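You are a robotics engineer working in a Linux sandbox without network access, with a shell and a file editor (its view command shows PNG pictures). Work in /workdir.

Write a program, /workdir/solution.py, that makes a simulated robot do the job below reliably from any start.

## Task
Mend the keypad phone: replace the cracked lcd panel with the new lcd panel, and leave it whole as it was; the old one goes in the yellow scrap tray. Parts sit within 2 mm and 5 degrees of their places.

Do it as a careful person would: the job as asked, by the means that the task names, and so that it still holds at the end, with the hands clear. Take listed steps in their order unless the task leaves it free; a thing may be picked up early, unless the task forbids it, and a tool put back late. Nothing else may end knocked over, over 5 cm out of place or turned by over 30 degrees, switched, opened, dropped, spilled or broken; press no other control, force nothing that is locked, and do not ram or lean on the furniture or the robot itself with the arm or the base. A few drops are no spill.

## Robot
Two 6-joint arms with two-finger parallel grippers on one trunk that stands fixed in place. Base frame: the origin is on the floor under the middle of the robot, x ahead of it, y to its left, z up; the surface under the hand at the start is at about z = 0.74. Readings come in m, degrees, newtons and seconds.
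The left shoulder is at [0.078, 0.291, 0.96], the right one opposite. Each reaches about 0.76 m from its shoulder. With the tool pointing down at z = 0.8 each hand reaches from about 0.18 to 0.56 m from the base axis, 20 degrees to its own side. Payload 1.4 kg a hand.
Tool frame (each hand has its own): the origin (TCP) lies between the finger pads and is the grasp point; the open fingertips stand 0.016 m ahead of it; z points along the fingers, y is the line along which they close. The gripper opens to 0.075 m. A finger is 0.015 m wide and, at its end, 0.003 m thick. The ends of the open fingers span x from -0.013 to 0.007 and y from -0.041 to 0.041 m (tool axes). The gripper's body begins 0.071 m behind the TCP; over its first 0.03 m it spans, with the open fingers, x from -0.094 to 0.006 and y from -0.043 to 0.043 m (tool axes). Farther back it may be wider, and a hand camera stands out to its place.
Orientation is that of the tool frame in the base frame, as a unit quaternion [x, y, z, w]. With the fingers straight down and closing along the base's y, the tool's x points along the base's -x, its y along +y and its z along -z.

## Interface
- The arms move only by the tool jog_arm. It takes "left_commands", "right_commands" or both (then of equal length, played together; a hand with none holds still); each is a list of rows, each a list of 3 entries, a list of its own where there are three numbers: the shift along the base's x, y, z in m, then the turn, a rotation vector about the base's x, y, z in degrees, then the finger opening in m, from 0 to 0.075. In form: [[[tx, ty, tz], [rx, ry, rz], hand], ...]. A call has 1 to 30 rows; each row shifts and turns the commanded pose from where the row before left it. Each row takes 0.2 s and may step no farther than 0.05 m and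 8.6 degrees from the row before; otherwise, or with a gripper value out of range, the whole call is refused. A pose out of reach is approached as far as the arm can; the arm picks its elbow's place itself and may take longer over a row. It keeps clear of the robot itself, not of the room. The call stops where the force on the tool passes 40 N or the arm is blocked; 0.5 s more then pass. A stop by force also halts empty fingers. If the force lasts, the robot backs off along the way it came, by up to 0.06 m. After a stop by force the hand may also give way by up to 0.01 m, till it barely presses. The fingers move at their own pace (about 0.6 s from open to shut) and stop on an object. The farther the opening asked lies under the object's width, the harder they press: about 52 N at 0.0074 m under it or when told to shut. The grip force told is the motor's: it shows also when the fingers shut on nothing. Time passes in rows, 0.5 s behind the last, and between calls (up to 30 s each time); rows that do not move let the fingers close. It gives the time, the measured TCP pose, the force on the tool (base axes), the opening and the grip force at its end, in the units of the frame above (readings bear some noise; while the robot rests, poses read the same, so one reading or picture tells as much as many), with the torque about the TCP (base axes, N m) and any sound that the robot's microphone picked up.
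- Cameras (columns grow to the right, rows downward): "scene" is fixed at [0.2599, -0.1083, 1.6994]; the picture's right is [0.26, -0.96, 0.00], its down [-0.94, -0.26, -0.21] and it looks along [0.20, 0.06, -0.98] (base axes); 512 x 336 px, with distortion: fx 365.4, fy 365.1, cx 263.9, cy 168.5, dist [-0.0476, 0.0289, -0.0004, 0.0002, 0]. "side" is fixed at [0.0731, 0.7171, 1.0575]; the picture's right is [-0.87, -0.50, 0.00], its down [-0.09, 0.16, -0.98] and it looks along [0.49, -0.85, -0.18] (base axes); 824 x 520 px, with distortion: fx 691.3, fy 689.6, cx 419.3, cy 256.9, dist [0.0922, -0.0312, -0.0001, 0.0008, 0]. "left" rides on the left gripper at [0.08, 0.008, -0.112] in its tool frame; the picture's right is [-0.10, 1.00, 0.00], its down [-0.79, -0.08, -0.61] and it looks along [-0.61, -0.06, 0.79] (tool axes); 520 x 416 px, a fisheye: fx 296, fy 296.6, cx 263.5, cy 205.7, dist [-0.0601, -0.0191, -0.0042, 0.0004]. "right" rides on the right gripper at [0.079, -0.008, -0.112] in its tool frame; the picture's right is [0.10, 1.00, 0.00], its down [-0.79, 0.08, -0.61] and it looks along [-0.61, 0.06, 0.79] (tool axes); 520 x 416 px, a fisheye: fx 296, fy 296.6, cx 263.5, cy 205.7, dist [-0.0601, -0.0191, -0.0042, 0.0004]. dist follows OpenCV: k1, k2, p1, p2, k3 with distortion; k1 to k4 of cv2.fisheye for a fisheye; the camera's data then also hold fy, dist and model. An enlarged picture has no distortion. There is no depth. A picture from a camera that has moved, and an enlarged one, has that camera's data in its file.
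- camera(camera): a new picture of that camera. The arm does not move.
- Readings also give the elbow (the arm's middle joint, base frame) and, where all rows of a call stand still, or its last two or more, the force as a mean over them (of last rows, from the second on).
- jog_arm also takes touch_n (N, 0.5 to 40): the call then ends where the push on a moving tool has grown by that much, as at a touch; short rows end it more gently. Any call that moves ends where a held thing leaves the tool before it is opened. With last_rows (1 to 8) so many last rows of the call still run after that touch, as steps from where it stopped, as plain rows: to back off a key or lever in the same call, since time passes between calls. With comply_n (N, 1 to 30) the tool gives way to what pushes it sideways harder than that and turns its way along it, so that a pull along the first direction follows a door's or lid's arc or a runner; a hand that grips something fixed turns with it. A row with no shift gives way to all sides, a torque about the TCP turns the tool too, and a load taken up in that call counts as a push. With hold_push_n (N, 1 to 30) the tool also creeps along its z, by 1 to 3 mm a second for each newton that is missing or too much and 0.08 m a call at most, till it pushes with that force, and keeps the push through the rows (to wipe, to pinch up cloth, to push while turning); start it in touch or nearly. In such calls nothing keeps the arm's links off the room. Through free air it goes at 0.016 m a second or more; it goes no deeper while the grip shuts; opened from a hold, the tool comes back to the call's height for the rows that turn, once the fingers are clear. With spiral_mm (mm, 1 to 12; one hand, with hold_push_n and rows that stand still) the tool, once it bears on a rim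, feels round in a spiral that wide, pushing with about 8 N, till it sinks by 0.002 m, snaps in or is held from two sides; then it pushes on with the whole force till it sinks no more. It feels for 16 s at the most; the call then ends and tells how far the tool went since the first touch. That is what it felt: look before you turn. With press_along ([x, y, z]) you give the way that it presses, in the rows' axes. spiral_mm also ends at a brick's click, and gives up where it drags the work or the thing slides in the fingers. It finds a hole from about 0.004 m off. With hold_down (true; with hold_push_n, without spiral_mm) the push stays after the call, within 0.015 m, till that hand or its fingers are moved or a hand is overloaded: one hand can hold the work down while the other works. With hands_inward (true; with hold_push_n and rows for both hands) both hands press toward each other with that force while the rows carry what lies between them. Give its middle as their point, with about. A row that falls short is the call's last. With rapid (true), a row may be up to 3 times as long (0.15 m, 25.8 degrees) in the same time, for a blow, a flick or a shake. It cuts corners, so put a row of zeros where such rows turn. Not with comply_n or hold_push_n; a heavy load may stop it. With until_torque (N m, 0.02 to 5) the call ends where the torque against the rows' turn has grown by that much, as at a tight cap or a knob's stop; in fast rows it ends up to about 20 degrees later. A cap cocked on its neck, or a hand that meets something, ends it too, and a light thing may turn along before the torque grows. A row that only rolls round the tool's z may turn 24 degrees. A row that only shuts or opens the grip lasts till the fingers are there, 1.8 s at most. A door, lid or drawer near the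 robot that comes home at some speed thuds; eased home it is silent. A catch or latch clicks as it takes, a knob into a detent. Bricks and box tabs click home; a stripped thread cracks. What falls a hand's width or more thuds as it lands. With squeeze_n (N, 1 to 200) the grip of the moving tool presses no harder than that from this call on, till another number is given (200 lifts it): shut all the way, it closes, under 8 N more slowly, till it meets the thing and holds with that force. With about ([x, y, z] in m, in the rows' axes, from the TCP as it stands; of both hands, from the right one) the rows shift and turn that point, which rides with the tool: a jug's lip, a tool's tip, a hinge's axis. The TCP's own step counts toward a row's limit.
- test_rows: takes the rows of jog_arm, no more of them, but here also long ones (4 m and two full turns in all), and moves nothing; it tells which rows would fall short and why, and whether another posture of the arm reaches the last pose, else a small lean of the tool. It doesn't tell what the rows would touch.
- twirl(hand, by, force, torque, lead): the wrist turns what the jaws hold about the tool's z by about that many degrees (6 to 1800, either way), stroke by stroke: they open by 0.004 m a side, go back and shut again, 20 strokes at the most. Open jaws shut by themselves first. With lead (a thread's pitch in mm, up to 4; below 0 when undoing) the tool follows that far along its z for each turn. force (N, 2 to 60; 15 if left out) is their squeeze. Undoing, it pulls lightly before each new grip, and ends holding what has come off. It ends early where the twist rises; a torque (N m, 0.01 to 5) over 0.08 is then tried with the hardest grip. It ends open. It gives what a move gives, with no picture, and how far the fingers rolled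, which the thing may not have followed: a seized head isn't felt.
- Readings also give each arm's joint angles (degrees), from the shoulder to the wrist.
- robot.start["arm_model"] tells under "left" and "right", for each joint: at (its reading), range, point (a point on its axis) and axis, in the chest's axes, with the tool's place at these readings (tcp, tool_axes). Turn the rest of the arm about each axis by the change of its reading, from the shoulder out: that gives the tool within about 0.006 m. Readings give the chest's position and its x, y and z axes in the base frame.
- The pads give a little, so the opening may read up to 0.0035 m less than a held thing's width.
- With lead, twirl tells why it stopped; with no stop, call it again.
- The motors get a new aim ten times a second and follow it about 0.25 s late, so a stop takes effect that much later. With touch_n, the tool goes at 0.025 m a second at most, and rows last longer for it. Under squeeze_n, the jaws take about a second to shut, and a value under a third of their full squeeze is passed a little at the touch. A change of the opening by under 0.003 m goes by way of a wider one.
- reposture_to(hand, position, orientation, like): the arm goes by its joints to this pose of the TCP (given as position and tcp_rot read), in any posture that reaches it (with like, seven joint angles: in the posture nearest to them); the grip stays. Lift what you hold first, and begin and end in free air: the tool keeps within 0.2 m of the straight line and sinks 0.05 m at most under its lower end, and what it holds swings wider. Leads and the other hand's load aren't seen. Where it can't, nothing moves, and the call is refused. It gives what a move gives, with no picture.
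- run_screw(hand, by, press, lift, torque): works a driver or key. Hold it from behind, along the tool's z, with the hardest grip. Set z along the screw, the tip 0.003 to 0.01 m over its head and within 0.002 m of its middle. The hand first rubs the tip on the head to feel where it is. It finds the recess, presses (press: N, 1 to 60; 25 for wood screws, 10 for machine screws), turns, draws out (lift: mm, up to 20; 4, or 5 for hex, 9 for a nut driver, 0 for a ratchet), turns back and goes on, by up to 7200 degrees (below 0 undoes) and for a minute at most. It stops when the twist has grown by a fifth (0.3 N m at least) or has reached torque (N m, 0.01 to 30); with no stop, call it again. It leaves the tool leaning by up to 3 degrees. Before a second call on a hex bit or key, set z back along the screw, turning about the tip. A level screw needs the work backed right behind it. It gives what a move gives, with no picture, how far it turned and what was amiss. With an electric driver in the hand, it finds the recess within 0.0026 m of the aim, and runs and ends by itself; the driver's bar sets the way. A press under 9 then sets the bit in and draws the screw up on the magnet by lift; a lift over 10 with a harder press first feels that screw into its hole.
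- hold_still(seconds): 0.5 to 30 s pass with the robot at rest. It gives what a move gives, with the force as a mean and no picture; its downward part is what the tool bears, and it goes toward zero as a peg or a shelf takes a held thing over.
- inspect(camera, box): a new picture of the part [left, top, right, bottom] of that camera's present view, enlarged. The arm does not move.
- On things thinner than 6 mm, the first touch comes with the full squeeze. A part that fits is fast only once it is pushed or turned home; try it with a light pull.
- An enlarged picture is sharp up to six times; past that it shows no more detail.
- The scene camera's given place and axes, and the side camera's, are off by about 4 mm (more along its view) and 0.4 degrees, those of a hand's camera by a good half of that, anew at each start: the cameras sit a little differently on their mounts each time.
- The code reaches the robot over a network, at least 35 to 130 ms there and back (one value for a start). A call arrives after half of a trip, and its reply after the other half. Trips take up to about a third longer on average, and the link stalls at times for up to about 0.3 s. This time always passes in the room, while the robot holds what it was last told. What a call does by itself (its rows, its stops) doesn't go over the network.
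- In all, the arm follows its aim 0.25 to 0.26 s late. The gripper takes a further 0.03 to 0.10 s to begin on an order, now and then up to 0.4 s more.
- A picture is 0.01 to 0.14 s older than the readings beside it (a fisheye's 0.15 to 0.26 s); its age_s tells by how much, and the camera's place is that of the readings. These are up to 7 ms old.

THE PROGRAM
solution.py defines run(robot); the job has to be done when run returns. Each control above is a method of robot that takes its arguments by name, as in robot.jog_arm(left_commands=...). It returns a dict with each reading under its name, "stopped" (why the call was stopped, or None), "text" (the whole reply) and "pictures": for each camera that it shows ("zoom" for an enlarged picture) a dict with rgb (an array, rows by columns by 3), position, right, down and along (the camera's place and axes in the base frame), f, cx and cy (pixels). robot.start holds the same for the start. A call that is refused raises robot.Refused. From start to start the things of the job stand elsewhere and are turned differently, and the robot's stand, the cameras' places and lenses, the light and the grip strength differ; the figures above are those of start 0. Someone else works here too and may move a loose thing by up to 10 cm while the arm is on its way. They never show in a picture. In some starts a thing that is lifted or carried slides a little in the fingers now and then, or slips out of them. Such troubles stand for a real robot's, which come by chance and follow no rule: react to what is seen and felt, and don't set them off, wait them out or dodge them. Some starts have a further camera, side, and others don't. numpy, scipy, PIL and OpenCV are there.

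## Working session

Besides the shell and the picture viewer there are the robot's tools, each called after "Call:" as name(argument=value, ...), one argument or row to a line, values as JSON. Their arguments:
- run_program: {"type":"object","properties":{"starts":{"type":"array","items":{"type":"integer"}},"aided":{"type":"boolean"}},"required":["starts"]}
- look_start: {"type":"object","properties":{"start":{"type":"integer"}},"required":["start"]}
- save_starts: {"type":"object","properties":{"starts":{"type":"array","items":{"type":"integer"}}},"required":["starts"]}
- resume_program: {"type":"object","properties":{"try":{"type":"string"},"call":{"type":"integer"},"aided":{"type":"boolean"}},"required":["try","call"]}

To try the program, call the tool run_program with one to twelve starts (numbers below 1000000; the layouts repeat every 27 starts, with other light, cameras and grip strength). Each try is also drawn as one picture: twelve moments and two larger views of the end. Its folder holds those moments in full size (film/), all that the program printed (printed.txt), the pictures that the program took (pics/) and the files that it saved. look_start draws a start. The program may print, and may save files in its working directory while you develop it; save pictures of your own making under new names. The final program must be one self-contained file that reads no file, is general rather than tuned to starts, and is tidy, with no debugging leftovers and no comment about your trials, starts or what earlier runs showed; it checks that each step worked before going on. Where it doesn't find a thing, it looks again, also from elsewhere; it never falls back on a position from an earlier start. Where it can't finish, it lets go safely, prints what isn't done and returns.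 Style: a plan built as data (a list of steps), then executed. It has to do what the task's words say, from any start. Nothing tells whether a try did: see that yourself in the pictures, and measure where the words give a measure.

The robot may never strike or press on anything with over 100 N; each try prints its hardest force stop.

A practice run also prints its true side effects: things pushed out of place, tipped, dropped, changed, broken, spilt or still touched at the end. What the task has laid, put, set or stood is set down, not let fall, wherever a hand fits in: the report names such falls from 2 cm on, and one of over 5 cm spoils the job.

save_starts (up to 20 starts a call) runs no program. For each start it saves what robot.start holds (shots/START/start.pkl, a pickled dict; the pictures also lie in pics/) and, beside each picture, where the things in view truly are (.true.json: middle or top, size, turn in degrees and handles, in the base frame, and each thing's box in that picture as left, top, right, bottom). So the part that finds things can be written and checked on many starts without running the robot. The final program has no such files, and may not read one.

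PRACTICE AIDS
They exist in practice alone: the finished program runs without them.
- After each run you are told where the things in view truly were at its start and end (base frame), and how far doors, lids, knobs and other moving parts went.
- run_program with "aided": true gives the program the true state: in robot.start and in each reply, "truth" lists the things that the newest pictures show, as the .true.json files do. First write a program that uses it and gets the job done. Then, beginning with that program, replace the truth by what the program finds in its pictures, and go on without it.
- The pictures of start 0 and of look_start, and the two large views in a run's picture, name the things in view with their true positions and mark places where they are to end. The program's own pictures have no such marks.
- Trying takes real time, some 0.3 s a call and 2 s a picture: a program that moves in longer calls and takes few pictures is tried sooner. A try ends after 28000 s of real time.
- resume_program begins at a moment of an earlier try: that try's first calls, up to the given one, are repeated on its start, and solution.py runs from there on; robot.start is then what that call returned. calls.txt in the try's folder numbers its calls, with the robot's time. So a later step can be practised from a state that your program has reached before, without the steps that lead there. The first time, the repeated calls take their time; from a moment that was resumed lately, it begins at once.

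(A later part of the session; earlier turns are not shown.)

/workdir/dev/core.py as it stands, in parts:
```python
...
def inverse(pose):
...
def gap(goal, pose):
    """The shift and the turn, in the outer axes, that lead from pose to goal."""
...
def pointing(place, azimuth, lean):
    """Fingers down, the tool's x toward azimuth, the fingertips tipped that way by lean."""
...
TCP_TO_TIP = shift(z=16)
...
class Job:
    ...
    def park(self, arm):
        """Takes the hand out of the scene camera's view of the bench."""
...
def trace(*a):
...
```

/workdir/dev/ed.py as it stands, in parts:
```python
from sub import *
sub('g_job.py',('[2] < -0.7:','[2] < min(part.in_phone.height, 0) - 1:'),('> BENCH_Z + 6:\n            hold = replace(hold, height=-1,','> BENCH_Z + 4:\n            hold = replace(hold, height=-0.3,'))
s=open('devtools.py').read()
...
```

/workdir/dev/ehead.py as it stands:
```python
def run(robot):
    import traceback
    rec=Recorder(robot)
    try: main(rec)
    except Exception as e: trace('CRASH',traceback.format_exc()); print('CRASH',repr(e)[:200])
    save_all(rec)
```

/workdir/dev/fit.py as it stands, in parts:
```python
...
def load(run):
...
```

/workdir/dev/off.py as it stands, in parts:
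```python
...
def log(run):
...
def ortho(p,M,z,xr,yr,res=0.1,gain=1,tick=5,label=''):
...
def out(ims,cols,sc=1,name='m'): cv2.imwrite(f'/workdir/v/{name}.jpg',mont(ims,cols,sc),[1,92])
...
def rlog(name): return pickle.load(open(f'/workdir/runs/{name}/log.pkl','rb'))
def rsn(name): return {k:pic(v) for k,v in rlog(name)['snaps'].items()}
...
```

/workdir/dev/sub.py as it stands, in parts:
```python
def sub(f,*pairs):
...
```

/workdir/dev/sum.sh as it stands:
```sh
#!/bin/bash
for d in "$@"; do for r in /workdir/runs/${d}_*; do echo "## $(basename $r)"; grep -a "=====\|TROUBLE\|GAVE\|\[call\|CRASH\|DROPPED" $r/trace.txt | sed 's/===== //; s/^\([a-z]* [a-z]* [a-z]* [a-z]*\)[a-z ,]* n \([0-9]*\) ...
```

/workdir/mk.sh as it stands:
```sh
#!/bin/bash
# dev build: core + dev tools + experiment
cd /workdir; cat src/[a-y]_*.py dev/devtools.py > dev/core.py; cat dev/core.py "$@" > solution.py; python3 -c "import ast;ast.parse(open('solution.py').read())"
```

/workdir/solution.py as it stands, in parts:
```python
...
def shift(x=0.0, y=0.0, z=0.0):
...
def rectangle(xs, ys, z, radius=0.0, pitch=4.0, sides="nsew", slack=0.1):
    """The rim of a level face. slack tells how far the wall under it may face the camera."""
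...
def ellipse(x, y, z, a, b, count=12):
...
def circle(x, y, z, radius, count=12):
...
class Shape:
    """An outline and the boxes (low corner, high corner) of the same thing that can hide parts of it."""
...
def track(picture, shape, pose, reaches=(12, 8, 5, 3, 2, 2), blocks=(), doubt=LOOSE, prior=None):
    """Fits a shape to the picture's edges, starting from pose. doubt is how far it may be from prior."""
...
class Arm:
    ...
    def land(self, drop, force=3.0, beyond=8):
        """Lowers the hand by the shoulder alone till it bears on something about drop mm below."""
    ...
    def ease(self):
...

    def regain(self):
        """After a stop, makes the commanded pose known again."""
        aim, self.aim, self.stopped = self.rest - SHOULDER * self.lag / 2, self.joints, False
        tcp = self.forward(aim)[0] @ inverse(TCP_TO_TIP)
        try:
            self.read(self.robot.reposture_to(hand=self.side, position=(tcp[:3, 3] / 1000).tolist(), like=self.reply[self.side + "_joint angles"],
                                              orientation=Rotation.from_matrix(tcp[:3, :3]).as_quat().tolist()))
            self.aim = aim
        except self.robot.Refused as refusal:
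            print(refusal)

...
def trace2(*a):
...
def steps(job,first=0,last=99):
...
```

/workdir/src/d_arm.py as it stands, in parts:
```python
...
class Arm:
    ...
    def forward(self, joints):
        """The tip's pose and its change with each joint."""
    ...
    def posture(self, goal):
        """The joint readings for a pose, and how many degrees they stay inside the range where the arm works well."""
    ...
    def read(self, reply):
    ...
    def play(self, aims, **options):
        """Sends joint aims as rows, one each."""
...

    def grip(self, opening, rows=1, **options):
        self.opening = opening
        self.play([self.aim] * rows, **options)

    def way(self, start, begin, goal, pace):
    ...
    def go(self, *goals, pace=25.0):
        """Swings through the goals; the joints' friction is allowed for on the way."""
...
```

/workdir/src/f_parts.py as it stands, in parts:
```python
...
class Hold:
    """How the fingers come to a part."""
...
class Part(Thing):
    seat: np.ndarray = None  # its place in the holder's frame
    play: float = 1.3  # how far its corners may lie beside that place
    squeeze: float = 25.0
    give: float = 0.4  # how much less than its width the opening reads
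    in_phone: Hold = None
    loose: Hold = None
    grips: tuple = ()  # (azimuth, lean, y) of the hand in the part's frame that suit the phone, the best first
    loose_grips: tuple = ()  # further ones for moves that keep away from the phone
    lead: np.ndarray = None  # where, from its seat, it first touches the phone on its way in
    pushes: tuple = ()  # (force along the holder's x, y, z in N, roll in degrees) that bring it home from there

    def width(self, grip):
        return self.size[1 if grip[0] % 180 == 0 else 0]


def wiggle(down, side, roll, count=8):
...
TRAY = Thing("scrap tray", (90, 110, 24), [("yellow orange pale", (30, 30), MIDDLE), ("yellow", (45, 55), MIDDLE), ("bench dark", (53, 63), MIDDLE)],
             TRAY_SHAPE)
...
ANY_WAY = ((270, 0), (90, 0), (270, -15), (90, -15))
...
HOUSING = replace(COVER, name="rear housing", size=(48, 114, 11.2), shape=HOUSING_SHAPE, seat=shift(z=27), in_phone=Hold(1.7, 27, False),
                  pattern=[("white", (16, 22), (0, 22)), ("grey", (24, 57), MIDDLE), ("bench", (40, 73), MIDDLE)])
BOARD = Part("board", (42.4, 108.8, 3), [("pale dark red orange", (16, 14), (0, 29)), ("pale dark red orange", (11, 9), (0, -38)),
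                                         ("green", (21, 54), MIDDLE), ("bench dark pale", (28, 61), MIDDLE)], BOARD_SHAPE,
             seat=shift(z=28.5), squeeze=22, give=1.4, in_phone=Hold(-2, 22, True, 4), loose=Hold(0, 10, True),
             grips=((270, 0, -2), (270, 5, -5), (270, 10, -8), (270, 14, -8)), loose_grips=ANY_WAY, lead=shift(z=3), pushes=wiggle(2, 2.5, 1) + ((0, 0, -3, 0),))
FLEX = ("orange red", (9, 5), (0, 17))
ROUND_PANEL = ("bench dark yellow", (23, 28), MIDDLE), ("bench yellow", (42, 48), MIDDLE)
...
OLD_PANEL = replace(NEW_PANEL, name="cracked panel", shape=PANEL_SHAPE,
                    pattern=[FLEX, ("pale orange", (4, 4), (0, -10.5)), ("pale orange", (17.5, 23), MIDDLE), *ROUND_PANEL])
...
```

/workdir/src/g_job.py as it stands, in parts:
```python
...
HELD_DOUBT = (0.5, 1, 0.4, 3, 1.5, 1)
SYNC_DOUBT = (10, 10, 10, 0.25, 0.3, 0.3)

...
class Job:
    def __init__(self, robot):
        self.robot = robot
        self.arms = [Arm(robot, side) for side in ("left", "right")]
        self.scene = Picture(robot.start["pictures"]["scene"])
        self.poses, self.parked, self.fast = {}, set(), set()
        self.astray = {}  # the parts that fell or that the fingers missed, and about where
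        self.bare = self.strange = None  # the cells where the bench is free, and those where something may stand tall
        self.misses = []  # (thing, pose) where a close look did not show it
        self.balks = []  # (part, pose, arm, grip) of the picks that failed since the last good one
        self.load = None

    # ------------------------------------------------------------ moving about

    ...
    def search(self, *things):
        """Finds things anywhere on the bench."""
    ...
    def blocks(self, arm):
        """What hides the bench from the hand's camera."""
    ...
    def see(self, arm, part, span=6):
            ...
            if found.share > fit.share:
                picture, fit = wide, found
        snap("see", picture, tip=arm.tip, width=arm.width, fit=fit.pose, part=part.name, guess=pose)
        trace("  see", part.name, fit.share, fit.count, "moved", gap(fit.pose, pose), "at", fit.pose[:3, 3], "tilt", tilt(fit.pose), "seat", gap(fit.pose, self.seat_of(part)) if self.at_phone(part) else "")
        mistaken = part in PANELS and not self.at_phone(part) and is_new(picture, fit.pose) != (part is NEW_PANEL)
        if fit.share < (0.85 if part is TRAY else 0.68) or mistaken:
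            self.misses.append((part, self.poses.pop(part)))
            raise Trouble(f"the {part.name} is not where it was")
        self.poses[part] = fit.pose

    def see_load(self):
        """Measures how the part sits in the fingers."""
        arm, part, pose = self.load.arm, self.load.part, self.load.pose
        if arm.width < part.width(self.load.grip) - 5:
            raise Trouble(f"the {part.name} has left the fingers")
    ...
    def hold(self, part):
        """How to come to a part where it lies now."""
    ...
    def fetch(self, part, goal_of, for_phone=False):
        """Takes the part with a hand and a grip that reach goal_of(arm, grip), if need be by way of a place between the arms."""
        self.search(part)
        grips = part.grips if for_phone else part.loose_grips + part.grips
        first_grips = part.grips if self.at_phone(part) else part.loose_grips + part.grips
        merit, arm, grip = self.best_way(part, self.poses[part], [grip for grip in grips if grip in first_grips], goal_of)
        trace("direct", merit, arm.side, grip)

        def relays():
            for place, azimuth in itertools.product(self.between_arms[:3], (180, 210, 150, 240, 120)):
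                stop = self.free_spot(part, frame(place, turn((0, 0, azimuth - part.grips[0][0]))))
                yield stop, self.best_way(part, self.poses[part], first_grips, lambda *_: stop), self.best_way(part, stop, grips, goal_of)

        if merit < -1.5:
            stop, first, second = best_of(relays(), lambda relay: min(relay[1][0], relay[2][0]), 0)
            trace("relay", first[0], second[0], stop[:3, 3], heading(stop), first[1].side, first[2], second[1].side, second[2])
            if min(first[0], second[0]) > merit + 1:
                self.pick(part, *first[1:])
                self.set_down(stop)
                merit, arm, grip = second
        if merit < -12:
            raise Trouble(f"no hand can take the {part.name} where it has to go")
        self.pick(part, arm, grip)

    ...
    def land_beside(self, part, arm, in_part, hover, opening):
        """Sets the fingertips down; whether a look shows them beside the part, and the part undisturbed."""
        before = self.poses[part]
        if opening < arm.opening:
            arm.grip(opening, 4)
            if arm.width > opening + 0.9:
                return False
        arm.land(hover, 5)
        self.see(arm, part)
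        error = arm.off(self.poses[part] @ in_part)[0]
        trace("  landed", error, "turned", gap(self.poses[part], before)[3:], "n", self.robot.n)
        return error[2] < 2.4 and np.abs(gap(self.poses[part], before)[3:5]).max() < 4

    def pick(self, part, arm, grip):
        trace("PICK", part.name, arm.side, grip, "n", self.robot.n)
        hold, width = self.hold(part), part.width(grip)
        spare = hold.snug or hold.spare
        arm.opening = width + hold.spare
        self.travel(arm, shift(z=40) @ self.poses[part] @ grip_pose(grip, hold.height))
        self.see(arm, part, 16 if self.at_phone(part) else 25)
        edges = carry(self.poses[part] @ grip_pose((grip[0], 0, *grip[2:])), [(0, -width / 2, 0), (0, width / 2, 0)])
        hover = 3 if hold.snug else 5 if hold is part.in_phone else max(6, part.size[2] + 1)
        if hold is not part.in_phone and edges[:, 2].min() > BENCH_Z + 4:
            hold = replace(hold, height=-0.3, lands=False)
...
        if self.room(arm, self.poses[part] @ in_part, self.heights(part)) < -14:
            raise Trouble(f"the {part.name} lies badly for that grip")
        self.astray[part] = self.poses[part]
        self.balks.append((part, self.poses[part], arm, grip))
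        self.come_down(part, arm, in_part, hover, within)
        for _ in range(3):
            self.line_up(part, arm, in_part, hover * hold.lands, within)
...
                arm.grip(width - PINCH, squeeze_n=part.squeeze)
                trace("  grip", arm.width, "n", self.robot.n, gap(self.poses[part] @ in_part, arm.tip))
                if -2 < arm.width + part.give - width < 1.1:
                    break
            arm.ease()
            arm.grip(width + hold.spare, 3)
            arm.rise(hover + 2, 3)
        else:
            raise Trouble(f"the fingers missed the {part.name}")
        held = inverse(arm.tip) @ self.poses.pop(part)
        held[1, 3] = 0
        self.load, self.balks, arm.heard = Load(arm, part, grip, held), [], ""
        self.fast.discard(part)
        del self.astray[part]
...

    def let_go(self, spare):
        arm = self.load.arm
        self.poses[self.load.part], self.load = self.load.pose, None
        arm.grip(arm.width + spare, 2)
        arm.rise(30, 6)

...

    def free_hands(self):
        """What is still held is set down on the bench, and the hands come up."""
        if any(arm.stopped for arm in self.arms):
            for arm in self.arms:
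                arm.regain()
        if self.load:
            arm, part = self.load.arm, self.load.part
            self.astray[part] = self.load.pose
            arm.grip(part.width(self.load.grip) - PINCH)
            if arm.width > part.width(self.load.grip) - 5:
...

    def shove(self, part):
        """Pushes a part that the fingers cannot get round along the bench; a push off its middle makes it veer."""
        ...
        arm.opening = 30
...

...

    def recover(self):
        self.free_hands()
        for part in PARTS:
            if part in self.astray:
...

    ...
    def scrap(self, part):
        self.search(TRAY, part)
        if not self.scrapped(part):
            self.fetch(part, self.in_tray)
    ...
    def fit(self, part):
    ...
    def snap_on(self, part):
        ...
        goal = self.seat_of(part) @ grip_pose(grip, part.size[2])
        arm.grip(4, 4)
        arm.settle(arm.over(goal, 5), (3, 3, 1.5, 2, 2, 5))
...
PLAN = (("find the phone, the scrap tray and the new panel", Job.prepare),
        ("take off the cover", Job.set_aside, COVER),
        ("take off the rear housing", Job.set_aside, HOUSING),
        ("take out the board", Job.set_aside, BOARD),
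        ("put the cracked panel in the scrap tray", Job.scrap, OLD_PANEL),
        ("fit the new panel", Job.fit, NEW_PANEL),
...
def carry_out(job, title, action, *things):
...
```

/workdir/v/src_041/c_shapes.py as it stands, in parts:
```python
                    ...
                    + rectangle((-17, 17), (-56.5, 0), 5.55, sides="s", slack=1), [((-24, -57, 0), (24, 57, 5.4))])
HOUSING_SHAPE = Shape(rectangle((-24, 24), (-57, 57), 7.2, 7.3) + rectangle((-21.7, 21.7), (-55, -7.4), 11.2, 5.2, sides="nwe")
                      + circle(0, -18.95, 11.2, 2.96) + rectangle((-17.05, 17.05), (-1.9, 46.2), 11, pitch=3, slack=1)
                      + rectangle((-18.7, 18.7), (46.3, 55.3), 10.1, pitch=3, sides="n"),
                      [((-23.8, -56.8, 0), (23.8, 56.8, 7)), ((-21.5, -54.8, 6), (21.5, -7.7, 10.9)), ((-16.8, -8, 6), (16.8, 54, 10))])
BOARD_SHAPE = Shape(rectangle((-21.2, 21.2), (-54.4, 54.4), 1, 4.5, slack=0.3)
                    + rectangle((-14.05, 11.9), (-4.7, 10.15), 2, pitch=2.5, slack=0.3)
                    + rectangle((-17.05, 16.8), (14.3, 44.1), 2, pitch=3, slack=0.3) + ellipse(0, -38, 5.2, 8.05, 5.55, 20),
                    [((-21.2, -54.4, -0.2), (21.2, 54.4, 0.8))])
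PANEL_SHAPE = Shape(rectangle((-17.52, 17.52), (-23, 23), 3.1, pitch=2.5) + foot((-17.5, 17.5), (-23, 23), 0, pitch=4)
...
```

```bash
cd /workdir/dev && python3 - <<'E'
from off import *
for run in ('044_start2','044_start9'):
  d=rlog(run); t=0;w=0
  for c,(n,kw,r) in enumerate(d['log'],1):
    if n=='jog_arm' and 'left_commands' in kw:
        rows=kw['left_commands']
        if c>55 and abs(rows[-1][2]*1000-w)>2: print(c,len(rows),'ask',round(rows[-1][2]*1000,1),kw.get('squeeze_n'),'from',w,'got',round(r['left_gripper_width']*1000,1),'gf',r['left_grip_force'],'dt',round(r['time']-t,1))
        w=round(r['left_gripper_width']*1000,1)
    t=r.get('time',t)
E
```

```text
57 2 ask 39.0 None from 47.2 got 47.2 gf 21.0 dt 1.3
58 2 ask 39.0 None from 47.2 got 47.2 gf 20.2 dt 1.0
59 8 ask 39.0 None from 47.2 got 47.2 gf 20.3 dt 2.1
60 5 ask 39.0 None from 47.2 got 47.1 gf 21.9 dt 1.6
61 2 ask 39.0 None from 47.1 got 47.1 gf 22.4 dt 0.9
62 2 ask 57.1 None from 47.1 got 57.3 gf 0.1 dt 1.2
65 15 ask 64.4 None from 57.3 got 64.3 gf 0.1 dt 4.1
72 4 ask 46.4 None from 64.3 got 50.8 gf 0.0 dt 2.9
73 2 ask 46.4 None from 50.8 got 46.8 gf 0.0 dt 0.9
74 3 ask 64.4 None from 46.8 got 65.0 gf 0.1 dt 1.4
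80 4 ask 46.4 None from 65.0 got 50.8 gf 0.1 dt 2.8
81 2 ask 46.4 None from 50.8 got 47.0 gf 0.1 dt 1.0
82 3 ask 64.4 None from 47.0 got 64.9 gf 0.0 dt 1.4
91 4 ask 46.4 None from 64.9 got 46.8 gf 0.1 dt 3.1
94 1 ask 33.4 22 from 46.9 got 41.0 gf 20.4 dt 1.6
95 2 ask 33.4 None from 41.0 got 41.0 gf 20.2 dt 0.9
96 3 ask 64.4 None from 41.0 got 63.9 gf 0.1 dt 1.4
105 4 ask 46.4 None from 64.0 got 47.3 gf 0.0 dt 3.2
107 3 ask 64.4 None from 47.3 got 64.1 gf 0.1 dt 1.4
112 4 ask 46.4 None from 64.1 got 46.5 gf 0.1 dt 2.6
115 1 ask 33.4 22 from 46.5 got 43.7 gf 18.8 dt 6.0
116 2 ask 33.4 None from 43.7 got 43.7 gf 19.6 dt 1.0
117 3 ask 64.4 None from 43.7 got 64.7 gf 0.0 dt 1.3
57 2 ask 39.0 None from 47.1 got 47.1 gf 24.2 dt 1.5
58 2 ask 39.0 None from 47.1 got 47.1 gf 24.8 dt 1.1
59 8 ask 39.0 None from 47.1 got 47.1 gf 24.8 dt 2.2
60 4 ask 39.0 None from 47.1 got 47.1 gf 24.2 dt 1.5
61 2 ask 39.0 None from 47.1 got 47.1 gf 24.3 dt 1.0
62 2 ask 57.1 None from 47.1 got 57.2 gf 0.0 dt 1.3
65 15 ask 64.4 None from 57.2 got 64.3 gf 0.0 dt 4.4
73 4 ask 46.4 None from 64.3 got 46.5 gf 0.1 dt 2.6
76 1 ask 33.4 22 from 46.5 got 41.0 gf 18.7 dt 1.7
77 2 ask 33.4 None from 41.0 got 41.0 gf 18.7 dt 1.1
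78 3 ask 64.4 None from 41.0 got 64.0 gf 0.1 dt 1.9
86 4 ask 46.4 None from 64.0 got 45.9 gf 0.1 dt 3.1
89 1 ask 33.4 22 from 46.2 got 41.1 gf 18.4 dt 1.8
90 2 ask 33.4 None from 41.1 got 41.1 gf 18.6 dt 1.0
91 3 ask 64.4 None from 41.1 got 64.0 gf 0.1 dt 1.5
97 4 ask 46.4 None from 64.0 got 46.6 gf 0.1 dt 3.1
100 1 ask 33.4 22 from 46.6 got 43.5 gf 19.6 dt 6.1
101 2 ask 33.4 None from 43.5 got 43.5 gf 20.0 dt 1.0
102 3 ask 64.4 None from 43.5 got 64.6 gf 0.1 dt 1.9
107 4 ask 46.4 None from 64.6 got 47.0 gf 0.1 dt 3.1
110 1 ask 33.4 22 from 47.1 got 43.6 gf 18.6 dt 6.2
111 2 ask 33.4 None from 43.6 got 43.6 gf 18.8 dt 1.1
112 3 ask 64.4 None from 43.6 got 64.6 gf 0.0 dt 1.5
123 4 ask 46.4 None from 64.6 got 46.5 gf 0.0 dt 2.9
126 1 ask 33.4 22 from 46.5 got 41.1 gf 19.4 dt 1.6
127 2 ask 33.4 None from 41.1 got 41.1 gf 19.2 dt 1.1
128 3 ask 64.4 None from 41.1 got 64.1 gf 0.1 dt 1.4
```

```bash
cd /workdir && grep -n "\.grip(" src/*.py && python3 - <<'E'
import sys; sys.path.insert(0,'dev')
from sub import *
sub('f_parts.py',("Hold(-2, 22, True, 4)","Hold(-1.2, 18, True, 3.6)"))
sub('d_arm.py',('''    def grip(self, opening, rows=1, **options):
        self.opening = opening
        self.play([self.aim] * rows, **options)
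''','''    def grip(self, opening, **options):
        """Moves the fingers till they reach that opening or stop on something."""
        self.opening = opening
        for _ in range(5):
            before = self.width
            self.play([self.aim], **options)
            if abs(self.width - opening) < 0.9 or abs(self.width - before) < 0.3:
                return
'''))
sub('g_job.py',("arm.grip(opening, 4)","arm.grip(opening)"),("arm.width > opening + 0.9","arm.width > opening + 1"),("hover = 3 if hold.snug","hover = 2.4 if hold.snug"),
("arm.grip(width + hold.spare, 3)","arm.grip(width + hold.spare)"),("arm.grip(arm.width + spare, 2)","arm.grip(arm.width + spare)"),("arm.grip(4, 4)","arm.grip(4)"))
E
sed -n 1,5p /dev/null; python3 - <<'E'
import re
s=open('/workdir/src/g_job.py').read()
print(s[s.index('    def pick(self'):s.index('    def let_go')])
E
```

```text
src/g_job.py:388:            arm.grip(opening, 4)
src/g_job.py:417:                arm.grip(width - PINCH, squeeze_n=part.squeeze)
src/g_job.py:422:            arm.grip(width + hold.spare, 3)
src/g_job.py:437:        arm.grip(arm.width + spare, 2)
src/g_job.py:519:            arm.grip(part.width(self.load.grip) - PINCH)
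src/g_job.py:526:                arm.grip(min(max(arm.width + 8, 40), 75))
src/g_job.py:654:        arm.grip(4, 4)
    def pick(self, part, arm, grip):
        trace("PICK", part.name, arm.side, grip, "n", self.robot.n)
        hold, width = self.hold(part), part.width(grip)
        spare = hold.snug or hold.spare
        arm.opening = width + hold.spare
        self.travel(arm, shift(z=40) @ self.poses[part] @ grip_pose(grip, hold.height))
        self.see(arm, part, 16 if self.at_phone(part) else 25)
        edges = carry(self.poses[part] @ grip_pose((grip[0], 0, *grip[2:])), [(0, -width / 2, 0), (0, width / 2, 0)])
        hover = 2.4 if hold.snug else 5 if hold is part.in_phone else max(6, part.size[2] + 1)
        if hold is not part.in_phone and edges[:, 2].min() > BENCH_Z + 4:
            hold = replace(hold, height=-0.3, lands=False)
        in_part, within = grip_pose(grip, hold.height), np.array((2.0, min(1.3, spare / 6), 1.0, 0.8, 1.5, 1.3))
        if self.room(arm, self.poses[part] @ in_part, self.heights(part)) < -14:
            raise Trouble(f"the {part.name} lies badly for that grip")
        self.astray[part] = self.poses[part]
        self.balks.append((part, self.poses[part], arm, grip))
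        self.come_down(part, arm, in_part, hover, within)
        for _ in range(3):
            self.line_up(part, arm, in_part, hover * hold.lands, within)
            if not hold.lands or self.land_beside(part, arm, in_part, hover, width + spare):
                arm.grip(width - PINCH, squeeze_n=part.squeeze)
                trace("  grip", arm.width, "n", self.robot.n, gap(self.poses[part] @ in_part, arm.tip))
                if -2 < arm.width + part.give - width < 1.1:
                    break
            arm.ease()
            arm.grip(width + hold.spare)
            arm.rise(hover + 2, 3)
        else:
            raise Trouble(f"the fingers missed the {part.name}")
        held = inverse(arm.tip) @ self.poses.pop(part)
        held[1, 3] = 0
        self.load, self.balks, arm.heard = Load(arm, part, grip, held), [], ""
        self.fast.discard(part)
        del self.astray[part]
        arm.rise(20)
        self.see_load()
```

```bash
cd /workdir && python3 - <<'E'
import sys; sys.path.insert(0,'dev')
from sub import *
sub('d_arm.py',('''        for _ in range(5):
            before = self.width
            self.play([self.aim], **options)
            if abs(self.width - opening) < 0.9 or abs(self.width - before) < 0.3:
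                return
''','''        before = np.inf
        for _ in range(5):
            self.play([self.aim], **options)
            if abs(self.width - opening) < 0.9 or abs(self.width - before) < 0.3:
                return
            before = self.width
'''))
E
cd dev; python3 - <<'E'
from off import *
seen={}
for f in sorted(glob.glob('/workdir/runs/0[01]*/log.pkl')):
    try: d=pickle.load(open(f,'rb'))
    except Exception as e: continue
    for e in d.get('log',[]):
        r=e[-1]
        if isinstance(r,dict) and 'truth' in r:
            tr=r['truth']
            for t in (tr if isinstance(tr,list) else sum([v if isinstance(v,list) else v.get('things',[]) for v in tr.values()],[])):
                if t['name'] not in seen: seen[t['name']]=t; print(f,{k:v for k,v in t.items() if k!='box'})
E
python3 - <<'E'
import sys; sys.path.insert(0,'/workdir/dev')
from sn import *
S=rsn('041_start2'); p=S['181load']; S2=rsn('044_start9'); q=[v for k,v in S2.items() if 'see' in k][-1]
out([ortho(p,p.fit,z,(-16,16),(-52,-10),0.07,1.3,label='z%g'%z) for z in (1,5)]+[ortho(q,q.fit,z,(-16,16),(-52,-10),0.07,1.3,label='z%g'%z) for z in (1,5)],2)
E
```

```text
Traceback (most recent call last):
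  File "<stdin>", line 6, in <module>
AttributeError: 'tuple' object has no attribute 'get'
```

View /workdir/v/m.jpg

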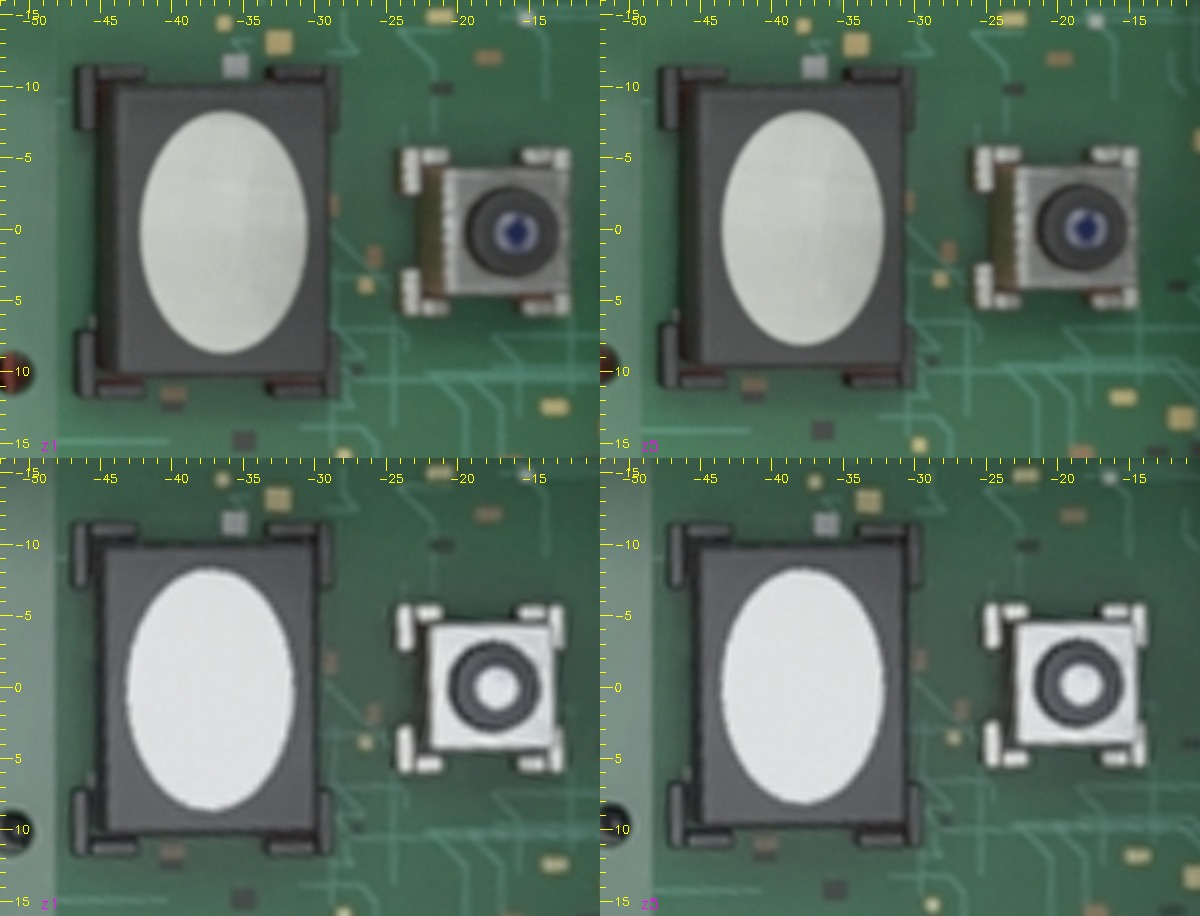

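```bash
cd /workdir && python3 - <<'E'
import sys; sys.path.insert(0,'dev')
from sub import *
sub('c_shapes.py',('''HOUSING_SHAPE = Shape(rectangle((-24, 24), (-57, 57), 7.2, 7.3) + rectangle((-21.7, 21.7), (-55, -7.4), 11.2, 5.2, sides="nwe")
                      + circle(0, -18.95, 11.2, 2.96) + rectangle((-17.05, 17.05), (-1.9, 46.2), 11, pitch=3, slack=1)
                      + rectangle((-18.7, 18.7), (46.3, 55.3), 10.1, pitch=3, sides="n"),
''','''BATTERY = rectangle((-17.05, 17.05), (-1.9, 46.2), 11, pitch=3, slack=1)
LOUDSPEAKER = ellipse(0, -38, 5.2, 8.05, 5.55, 20)
CAMERA_MODULE = circle(0, -19, 7, 3, 16)
HOUSING_SHAPE = Shape(rectangle((-24, 24), (-57, 57), 7.2, 7.3) + rectangle((-21.7, 21.7), (-55, -7.4), 11.2, 5.2, sides="nwe")
                      + circle(0, -18.95, 11.2, 2.96) + BATTERY + rectangle((-18.7, 18.7), (46.3, 55.3), 10.1, pitch=3, sides="n"),
'''),("ellipse(0, -38, 5.2, 8.05, 5.55, 20),\n","LOUDSPEAKER,\n"))
sub('f_parts.py',("    pushes: tuple = ()","    riders: tuple = ()  # (name, outline) of the small parts that lie loose on it\n    pushes: tuple = ()"),
('''                  pattern=[("white", (16, 22), (0, 22))''','''                  riders=(("battery", BATTERY),), pattern=[("white", (16, 22), (0, 22))'''),
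('''loose_grips=ANY_WAY, lead=shift(z=3), pushes=wiggle(2, 2.5, 1) + ((0, 0, -3, 0),))''','''loose_grips=ANY_WAY, lead=shift(z=3),
             riders=(("loudspeaker", LOUDSPEAKER), ("camera module", CAMERA_MODULE)), pushes=wiggle(2, 2.5, 1) + ((0, 0, -3, 0),))'''))
sub('g_job.py',('''        self.poses[part] = fit.pose

''','''        self.poses[part] = fit.pose
        for name, outline in getattr(part, "riders", ()):
            self.in_place[name] = track(picture, Shape(outline), fit.pose, (5, 3, 2), self.blocks(arm), RIDER_DOUBT).share > 0.5
            trace2("  rider", name, track(picture, Shape(outline), fit.pose, (5, 3, 2), self.blocks(arm), RIDER_DOUBT).share)

'''),
("SYNC_DOUBT =","RIDER_DOUBT = (0.3, 0.3, 0.2, 0.2, 0.2, 0.2)\nSYNC_DOUBT ="),
("        self.load = None\n\n    # ---","        self.in_place = {}  # for each small loose part, whether the last look showed it in its place\n        self.load = None\n\n    # ---"),
('''            self.search(part)
            if part is OLD_PANEL''','''            self.search(TRAY, part)
            if part is OLD_PANEL'''),
('''    def shove(self, part):''','''    def withdraw(self):
        """Ends the work early. A part that cannot be taken to a free spot is set down where it is."""
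        def lower():
            if self.load:
                self.load.arm.land(0, beyond=120)
                self.load.arm.ease()
                self.let_go(10)

        for action in (self.free_hands, self.free_hands, lower, self.finish):
            try:
                self.regain()
                action()
            except (Trouble, self.robot.Refused) as trouble:
                print(f"drawing back: {trouble}")

    def shove(self, part):'''),
('''    def free_hands(self):
        """What is still held is set down on the bench, and the hands come up."""
        if any(arm.stopped for arm in self.arms):
            for arm in self.arms:
                arm.regain()
''','''    def regain(self):
        if any(arm.stopped for arm in self.arms):
            for arm in self.arms:
                arm.regain()

    def free_hands(self):
        """What is still held is set down on the bench, and the hands come up."""
'''),
('''    def recover(self):
''','''    def recover(self):
        self.regain()
'''))
open('src/z_run.py','w').write('''

def run(robot):
    job = Job(robot)
    for number, step in enumerate(PLAN):
        if not carry_out(job, *step):
            job.withdraw()
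            print("Not done:", "; ".join(title for title, *_ in PLAN[number:]))
            break
    else:
        print("The new panel is in, the phone is shut and the cracked panel lies in the scrap tray.")
    for name, in_place in job.in_place.items():
        if not in_place:
            print(f"Not done: the {name} was not seen in its place.")
''')
open('src/0_head.py','w').write('''"""Replaces the cracked lcd panel of a keypad phone that lies face down in a holder.

The cover, the rear housing and the board are laid aside, the panels are exchanged and the parts go back in.
Things are found by colour and then measured by fitting their outlines to the pictures of the hands' cameras;
the holder, which is bolted down, serves to correct the arms' readings. PLAN, at the end, lists the steps.
"""
''')
E
cat > build.py <<'E'
import glob,re,ast,sys
s=''.join(open(f).read() for f in sorted(glob.glob('/workdir/src/*.py')))
s=''.join(l for l in s.splitlines(True) if not re.match(r'\s*(trace2?|snap)\(',l))
s=re.sub(r'\n{4,}','\n\n\n',s).rstrip('\n')+'\n'
ast.parse(s); open(sys.argv[1] if len(sys.argv)>1 else '/workdir/solution.py','w').write(s); print(len(s.splitlines()),'lines')
E
python3 build.py /tmp/final.py; python3 -m pyflakes /tmp/final.py 2>&1 | head; grep -n "robot\.n\b" /tmp/final.py; ./mk.sh dev/ehead.py dev/all.py
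```

```text
1580 lines
python3.13: No module named pyflakes
```

Call:
run_program(
  starts=[31],
)

```text
start 31: the program ran to its end; ended at 453 s after 313 calls; force stops 0; side effects: none; picture: runs/045_start31/film.png
truly, at the start (base frame, m): new lcd panel middle [0.48, -0.13, 0.742], turned -124.0 degrees; front housing middle [0.53, 0.092, 0.768], turned -90.0 degrees; rear housing middle [0.53, 0.092, 0.772], turned -90.0 degrees; red back cover middle [0.53, 0.092, 0.777], turned -90.0 degrees; scrap tray top [0.606, -0.06, 0.744], turned -74.0 degrees; purple cell middle [0.455, -0.233, 0.772], turned 98.0 degrees; purple cell middle [0.455, -0.283, 0.772], turned 145.0 degrees; purple cell middle [0.505, -0.233, 0.772], turned -90.0 degrees; purple cell middle [0.505, -0.283, 0.772], turned -43.0 degrees; purple cell middle [0.455, -0.333, 0.772], turned -168.0 degrees; purple cell middle [0.505, -0.333, 0.772], turned 4.0 degrees; purple cell middle [0.455, -0.383, 0.772], turned -121.0 degrees; yellow scrap tray middle [0.606, -0.06, 0.752], turned -74.0 degrees
truly, at the end (base frame, m): new lcd panel middle [0.53, 0.068, 0.767], turned -90.0 degrees; green main board middle [0.53, 0.092, 0.771], turned -90.0 degrees; white flat battery middle [0.53, 0.112, 0.775], turned -90.0 degrees; front housing middle [0.53, 0.092, 0.768], turned -90.0 degrees; rear housing middle [0.53, 0.092, 0.772], turned -90.0 degrees; red back cover middle [0.241, 0.208, 0.743], turned -81.0 degrees; cracked lcd panel middle [0.602, -0.062, 0.746], turned -157.0 degrees; scrap tray top [0.606, -0.06, 0.744], turned -74.0 degrees; purple cell middle [0.455, -0.383, 0.772], turned -121.0 degrees; purple cell middle [0.455, -0.333, 0.772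], turned -168.0 degrees; purple cell middle [0.455, -0.283, 0.772], turned 145.0 degrees; purple cell middle [0.505, -0.383, 0.772], turned 51.0 degrees; purple cell middle [0.505, -0.333, 0.772], turned 4.0 degrees; power bank base middle [0.515, -0.503, 0.794], turned -90.0 degrees; purple cell middle [0.455, -0.233, 0.772], turned 98.0 degrees; purple cell middle [0.505, -0.283, 0.772], turned -43.0 degrees
snap the cover on: the cover is not where it was
snap the cover on: no hand can take the cover where it has to go
snap the cover on: no hand can take the cover where it has to go
snap the cover on: no hand can take the cover where it has to go
snap the cover on: no hand can take the cover where it has to go
snap the cover on: no hand can take the cover where it has to go
snap the cover on: no hand can take the cover where it has to go
not done: snap the cover on
```

```bash
cd /workdir && dev/sum.sh 045; grep -a "landed\|  grip" runs/045*/trace.txt | cut -c1-120; grep -a rider runs/045*/trace2.txt | awk '{printf "%s %.2f; ", $3, $NF}'
```

```text
## 045_start31
find the phone, the scrap tray and the new panel n 0;take off the cover@13;  [call 26] None pop;take off the rear@40;  [call 53] None pop;take out the board@64;put the cracked panel@88;fit the new panel@141;put the board back@211;snap the rear housing@247;  [call 270] None snap;snap the cover on@273;TROUBLE snap the cover on the cover is not where it was n 276;TROUBLE snap the cover on no hand can take the cover where it has to go n 303;TROUBLE snap the cover on no hand can take the cover where it has to go n 305;TROUBLE snap the cover on no hand can take the cover where it has to go n 307;TROUBLE snap the cover on no hand can take the cover where it has to go n 309;TROUBLE snap the cover on no hand can take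 the cover where it has to go n 311;TROUBLE snap the cover on no hand can take the cover where it has to go n 313;GAVE UP;

  grip 47.5 n 25 [ 0.43  0.01  0.24  0.15  0.16 -0.01]
  grip 47.3 n 52 [ 0.03 -1.08  0.65  0.57 -0.73 -0.04]
  landed [-0.74  0.14 -0.47  0.58  1.08 -0.06] turned [-0.04  0.07 -0.01] n 75
  grip 41.3 n 77 [-0.39  1.18  0.30 -1.05 -0.76  0.10]
  landed [-0.91 -0.18  1.19  0.27  0.28 -0.12] turned [0.21 0.01 0.07] n 100
  grip 34.0 n 102 [-0.51  1.24 -0.37 -0.04 -0.43  0.08]
  landed [-0.87  0.53  0.45 -0.01  0.23  0.02] turned [0.02 0.23 0.08] n 123
  grip 34.0 n 125 [ 0.25  0.64 -0.17  0.04  0.18  0.07]
  landed [-0.28  0.93 -0.01 -0.05 -0.11 -0.12] turned [0.04 0.23 0.08] n 152
  grip 34.1 n 154 [-0.09  0.63  0.01  0.16 -0.15  0.09]
  landed [-0.51 -0.74  0.57 -0.00 -0.71 -0.08] turned [ 0.13  0.19 -0.08] n 176
  grip 33.9 n 178 [ 0.10  0.28 -0.35  0.21 -0.86  0.01]
  landed [-0.77  1.51  1.25 -0.18  0.14  0.02] turned [ 0.04  0.35 -0.03] n 221
  grip 41.0 n 223 [-1.38  1.19 -1.23 -0.05  0.12  0.00]
  landed [ 0.24  0.68  1.31  0.24  1.35 -0.14] turned [-0.03  0.22  0.06] n 256
  grip 47.4 n 258 [-2.77  0.09 -1.14 -1.23  0.11  0.01]
battery 1.00; battery 1.00; battery 1.00; battery 1.00; loudspeaker 1.00; camera 1.00; loudspeaker 1.00; camera 1.00; loudspeaker 1.00; camera 0.94; loudspeaker 1.00; camera 0.81; loudspeaker 1.00; camera 1.00; loudspeaker 1.00; camera 0.44; loudspeaker 1.00; camera 0.44; loudspeaker 1.00; camera 0.56; loudspeaker 1.00; camera 1.00; battery 1.00; battery 1.00; battery 1.00; battery 1.00; 
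```

```bash
cd /workdir && grep -a -A40 "===== snap the cover" runs/045*/trace.txt | cut -c1-170
```

```text
===== snap the cover on n 273
direct 2.0 left (270, 0)
PICK cover left (270, 0) n 273
  poor 0.22 [292.48 193.53 770.21]
  wide 0.2 13 [289.12 194.24 751.36]
  see cover 0.22 19 moved [-12.59   8.16  30.96  -9.69  -1.48  10.83] at [292.48 193.53 770.21] tilt 9.66 seat 
TROUBLE snap the cover on the cover is not where it was n 276
search cover 0.52 [724.00 -94.00 740.00] 180.0
  outline 0.5 [737.31 -91.68 764.44] 179.5 5.25
search cover 0.45 [262.00 194.00 740.00] 172.5
  outline 0.64 [239.20 200.32 731.48] -170.45 1.96
search cover 0.52 [348.00  92.00 740.00] 135.0
  outline 0.0 [348.00  92.00 740.00] 135.0 0.0
search cover 0.52 [350.00  94.00 740.00] 135.0
  outline 0.01 [339.42 102.38 740.03] 134.97 0.01
search cover 0.52 [374.00 122.00 740.00] 142.5
  outline 0.02 [385.46 123.90 739.99] 142.41 0.0
search cover 0.54 [ 410.00 -152.00  740.00] 37.5
  outline 0.0 [ 410.00 -152.00  740.00] 37.5 0.0
search cover 0.52 [346.00 228.00 740.00] 157.5
  outline 0.0 [346.00 228.00 740.00] 157.5 0.0
search cover 0.52 [326.00 188.00 740.00] -30.0
  outline 0.03 [316.33 195.98 739.48] -33.27 0.18
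search cover 0.53 [488.00 116.00 740.00] 67.5
  outline 0.0 [488.00 116.00 740.00] 67.5 0.0
search cover 0.51 [450.00 -48.00 740.00] 127.5
  outline 0.43 [515.00 -17.82 736.54] 135.36 19.12
search cover 0.51 [402.00 -80.00 740.00] 120.0
  outline 0.31 [ 434.89 -116.38  723.41] 108.38 11.3
search cover 0.51 [440.00 -40.00 740.00] 52.5
  outline 0.35 [453.91 -38.74 741.23] 26.56 14.87
search cover 0.51 [390.00 202.00 740.00] 157.5
  outline 0.16 [417.93 211.87 740.31] 179.27 1.65
search cover 0.51 [672.00   8.00 740.00] 135.0
  outline 1.0 [672.50  29.18 759.92] 112.09 33.59
direct -472.63 left (270, 14)
relay -473.03 2.0 [350.00   0.00 740.00] -90.0 left (270, 14) left (270, 0)
TROUBLE snap the cover on no hand can take the cover where it has to go n 303
direct -472.63 left (270, 14)
relay -473.03 2.0 [350.00   0.00 740.00] -90.0 left (270, 14) left (270, 0)
TROUBLE snap the cover on no hand can take the cover where it has to go n 305
```

View /workdir/runs/045_start31/film.png

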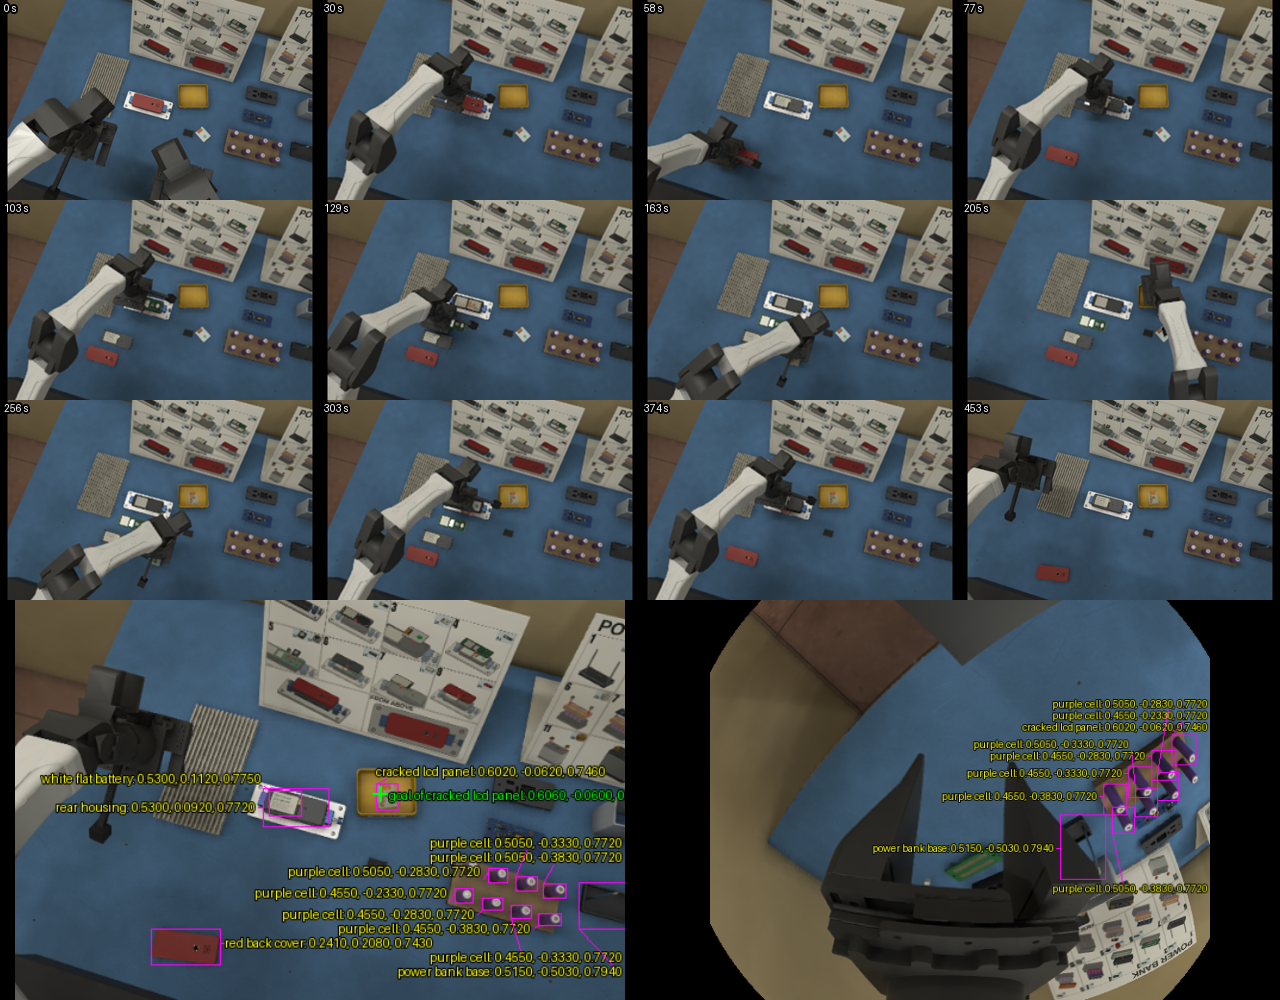

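```bash
cd /workdir && cat > dev/e19.py <<'E'
def main(robot):
    job=robot.job=Job(robot); arm=job.arms[0]; job.park(job.arms[1])
    arm.go(pointing((300,200,860),225,0))
    texts={}
    for az,lean in ((270,0),(180,0),(225,0),(315,0)):
      for y in (0,80,160,240,320):
        line=[]
        for x in (150,170,190,210,230,250,270,290):
            goal=pointing((x,y,741),az,lean); q,m=arm.posture(goal)
            if m<-12: line.append('%d:k%d'%(x,max(m,-99))); continue
            a=arm.forward(arm.aim)[0]@inverse(TCP_TO_TIP); s=gap(goal@inverse(TCP_TO_TIP),a)
            r=robot.test_rows(left_commands=[[(s[:3]/1000).tolist(),s[3:].tolist(),0.06]]); t=r['text']
            bad='short' in t and 'no row' not in t
            k=texts.setdefault(__import__('re').sub(r'[-\d.]+','#',t)[:160],len(texts)); line.append('%d:T%d(%d)'%(x,k,m))
        trace(az,lean,'y',y,' '.join(line))
    for t,k in texts.items(): trace(k,repr(t))
E
./mk.sh dev/ehead.py dev/e19.py
```

```text
(no output)
```

Call:
run_program(
  starts=[0],
)

```text
start 0: the program ran to its end; ended at 13 s after 86 calls; force stops 0; side effects: none; picture: runs/046_start0/film.png
truly, at the start (base frame, m): new lcd panel middle [0.549, -0.059, 0.742], turned -57.0 degrees; front housing middle [0.53, 0.092, 0.768], turned -90.0 degrees; rear housing middle [0.53, 0.092, 0.772], turned -90.0 degrees; red back cover middle [0.53, 0.092, 0.777], turned -90.0 degrees; scrap tray top [0.396, 0.026, 0.744], turned 2.0 degrees; yellow scrap tray middle [0.396, 0.026, 0.752], turned 2.0 degrees; purple cell middle [0.455, -0.233, 0.772], turned 98.0 degrees; purple cell middle [0.505, -0.233, 0.772], turned -90.0 degrees; purple cell middle [0.455, -0.283, 0.772], turned 145.0 degrees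; purple cell middle [0.505, -0.283, 0.772], turned -43.0 degrees; purple cell middle [0.455, -0.333, 0.772], turned -168.0 degrees; purple cell middle [0.505, -0.333, 0.772], turned 4.0 degrees; purple cell middle [0.455, -0.383, 0.772], turned -121.0 degrees; purple cell middle [0.505, -0.383, 0.772], turned 51.0 degrees; blue control board middle [0.59, -0.308, 0.755], turned -92.0 degrees
truly, at the end (base frame, m): new lcd panel middle [0.549, -0.059, 0.742], turned -57.0 degrees; front housing middle [0.53, 0.092, 0.768], turned -90.0 degrees; rear housing middle [0.53, 0.092, 0.772], turned -90.0 degrees; red back cover middle [0.53, 0.092, 0.777], turned -90.0 degrees; scrap tray top [0.396, 0.026, 0.744], turned 2.0 degrees; yellow scrap tray middle [0.396, 0.026, 0.752], turned 2.0 degrees; purple cell middle [0.455, -0.383, 0.772], turned -121.0 degrees; purple cell middle [0.455, -0.333, 0.772], turned -168.0 degrees; purple cell middle [0.455, -0.283, 0.772], turned 145.0 degrees; purple cell middle [0.505, -0.383, 0.772], turned 51.0 degrees; power bank base middle [0.515, -0.503, 0.794], turned -90.0 degrees; purple cell middle [0.505, -0.333, 0.772], turned 4.0 degrees; purple cell middle [0.455, -0.233, 0.772], turned 98.0 degrees; purple cell middle [0.505, -0.283, 0.772], turned -43.0 degrees; purple cell middle [0.505, -0.233, 0.772], turned -90.0 degrees
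```

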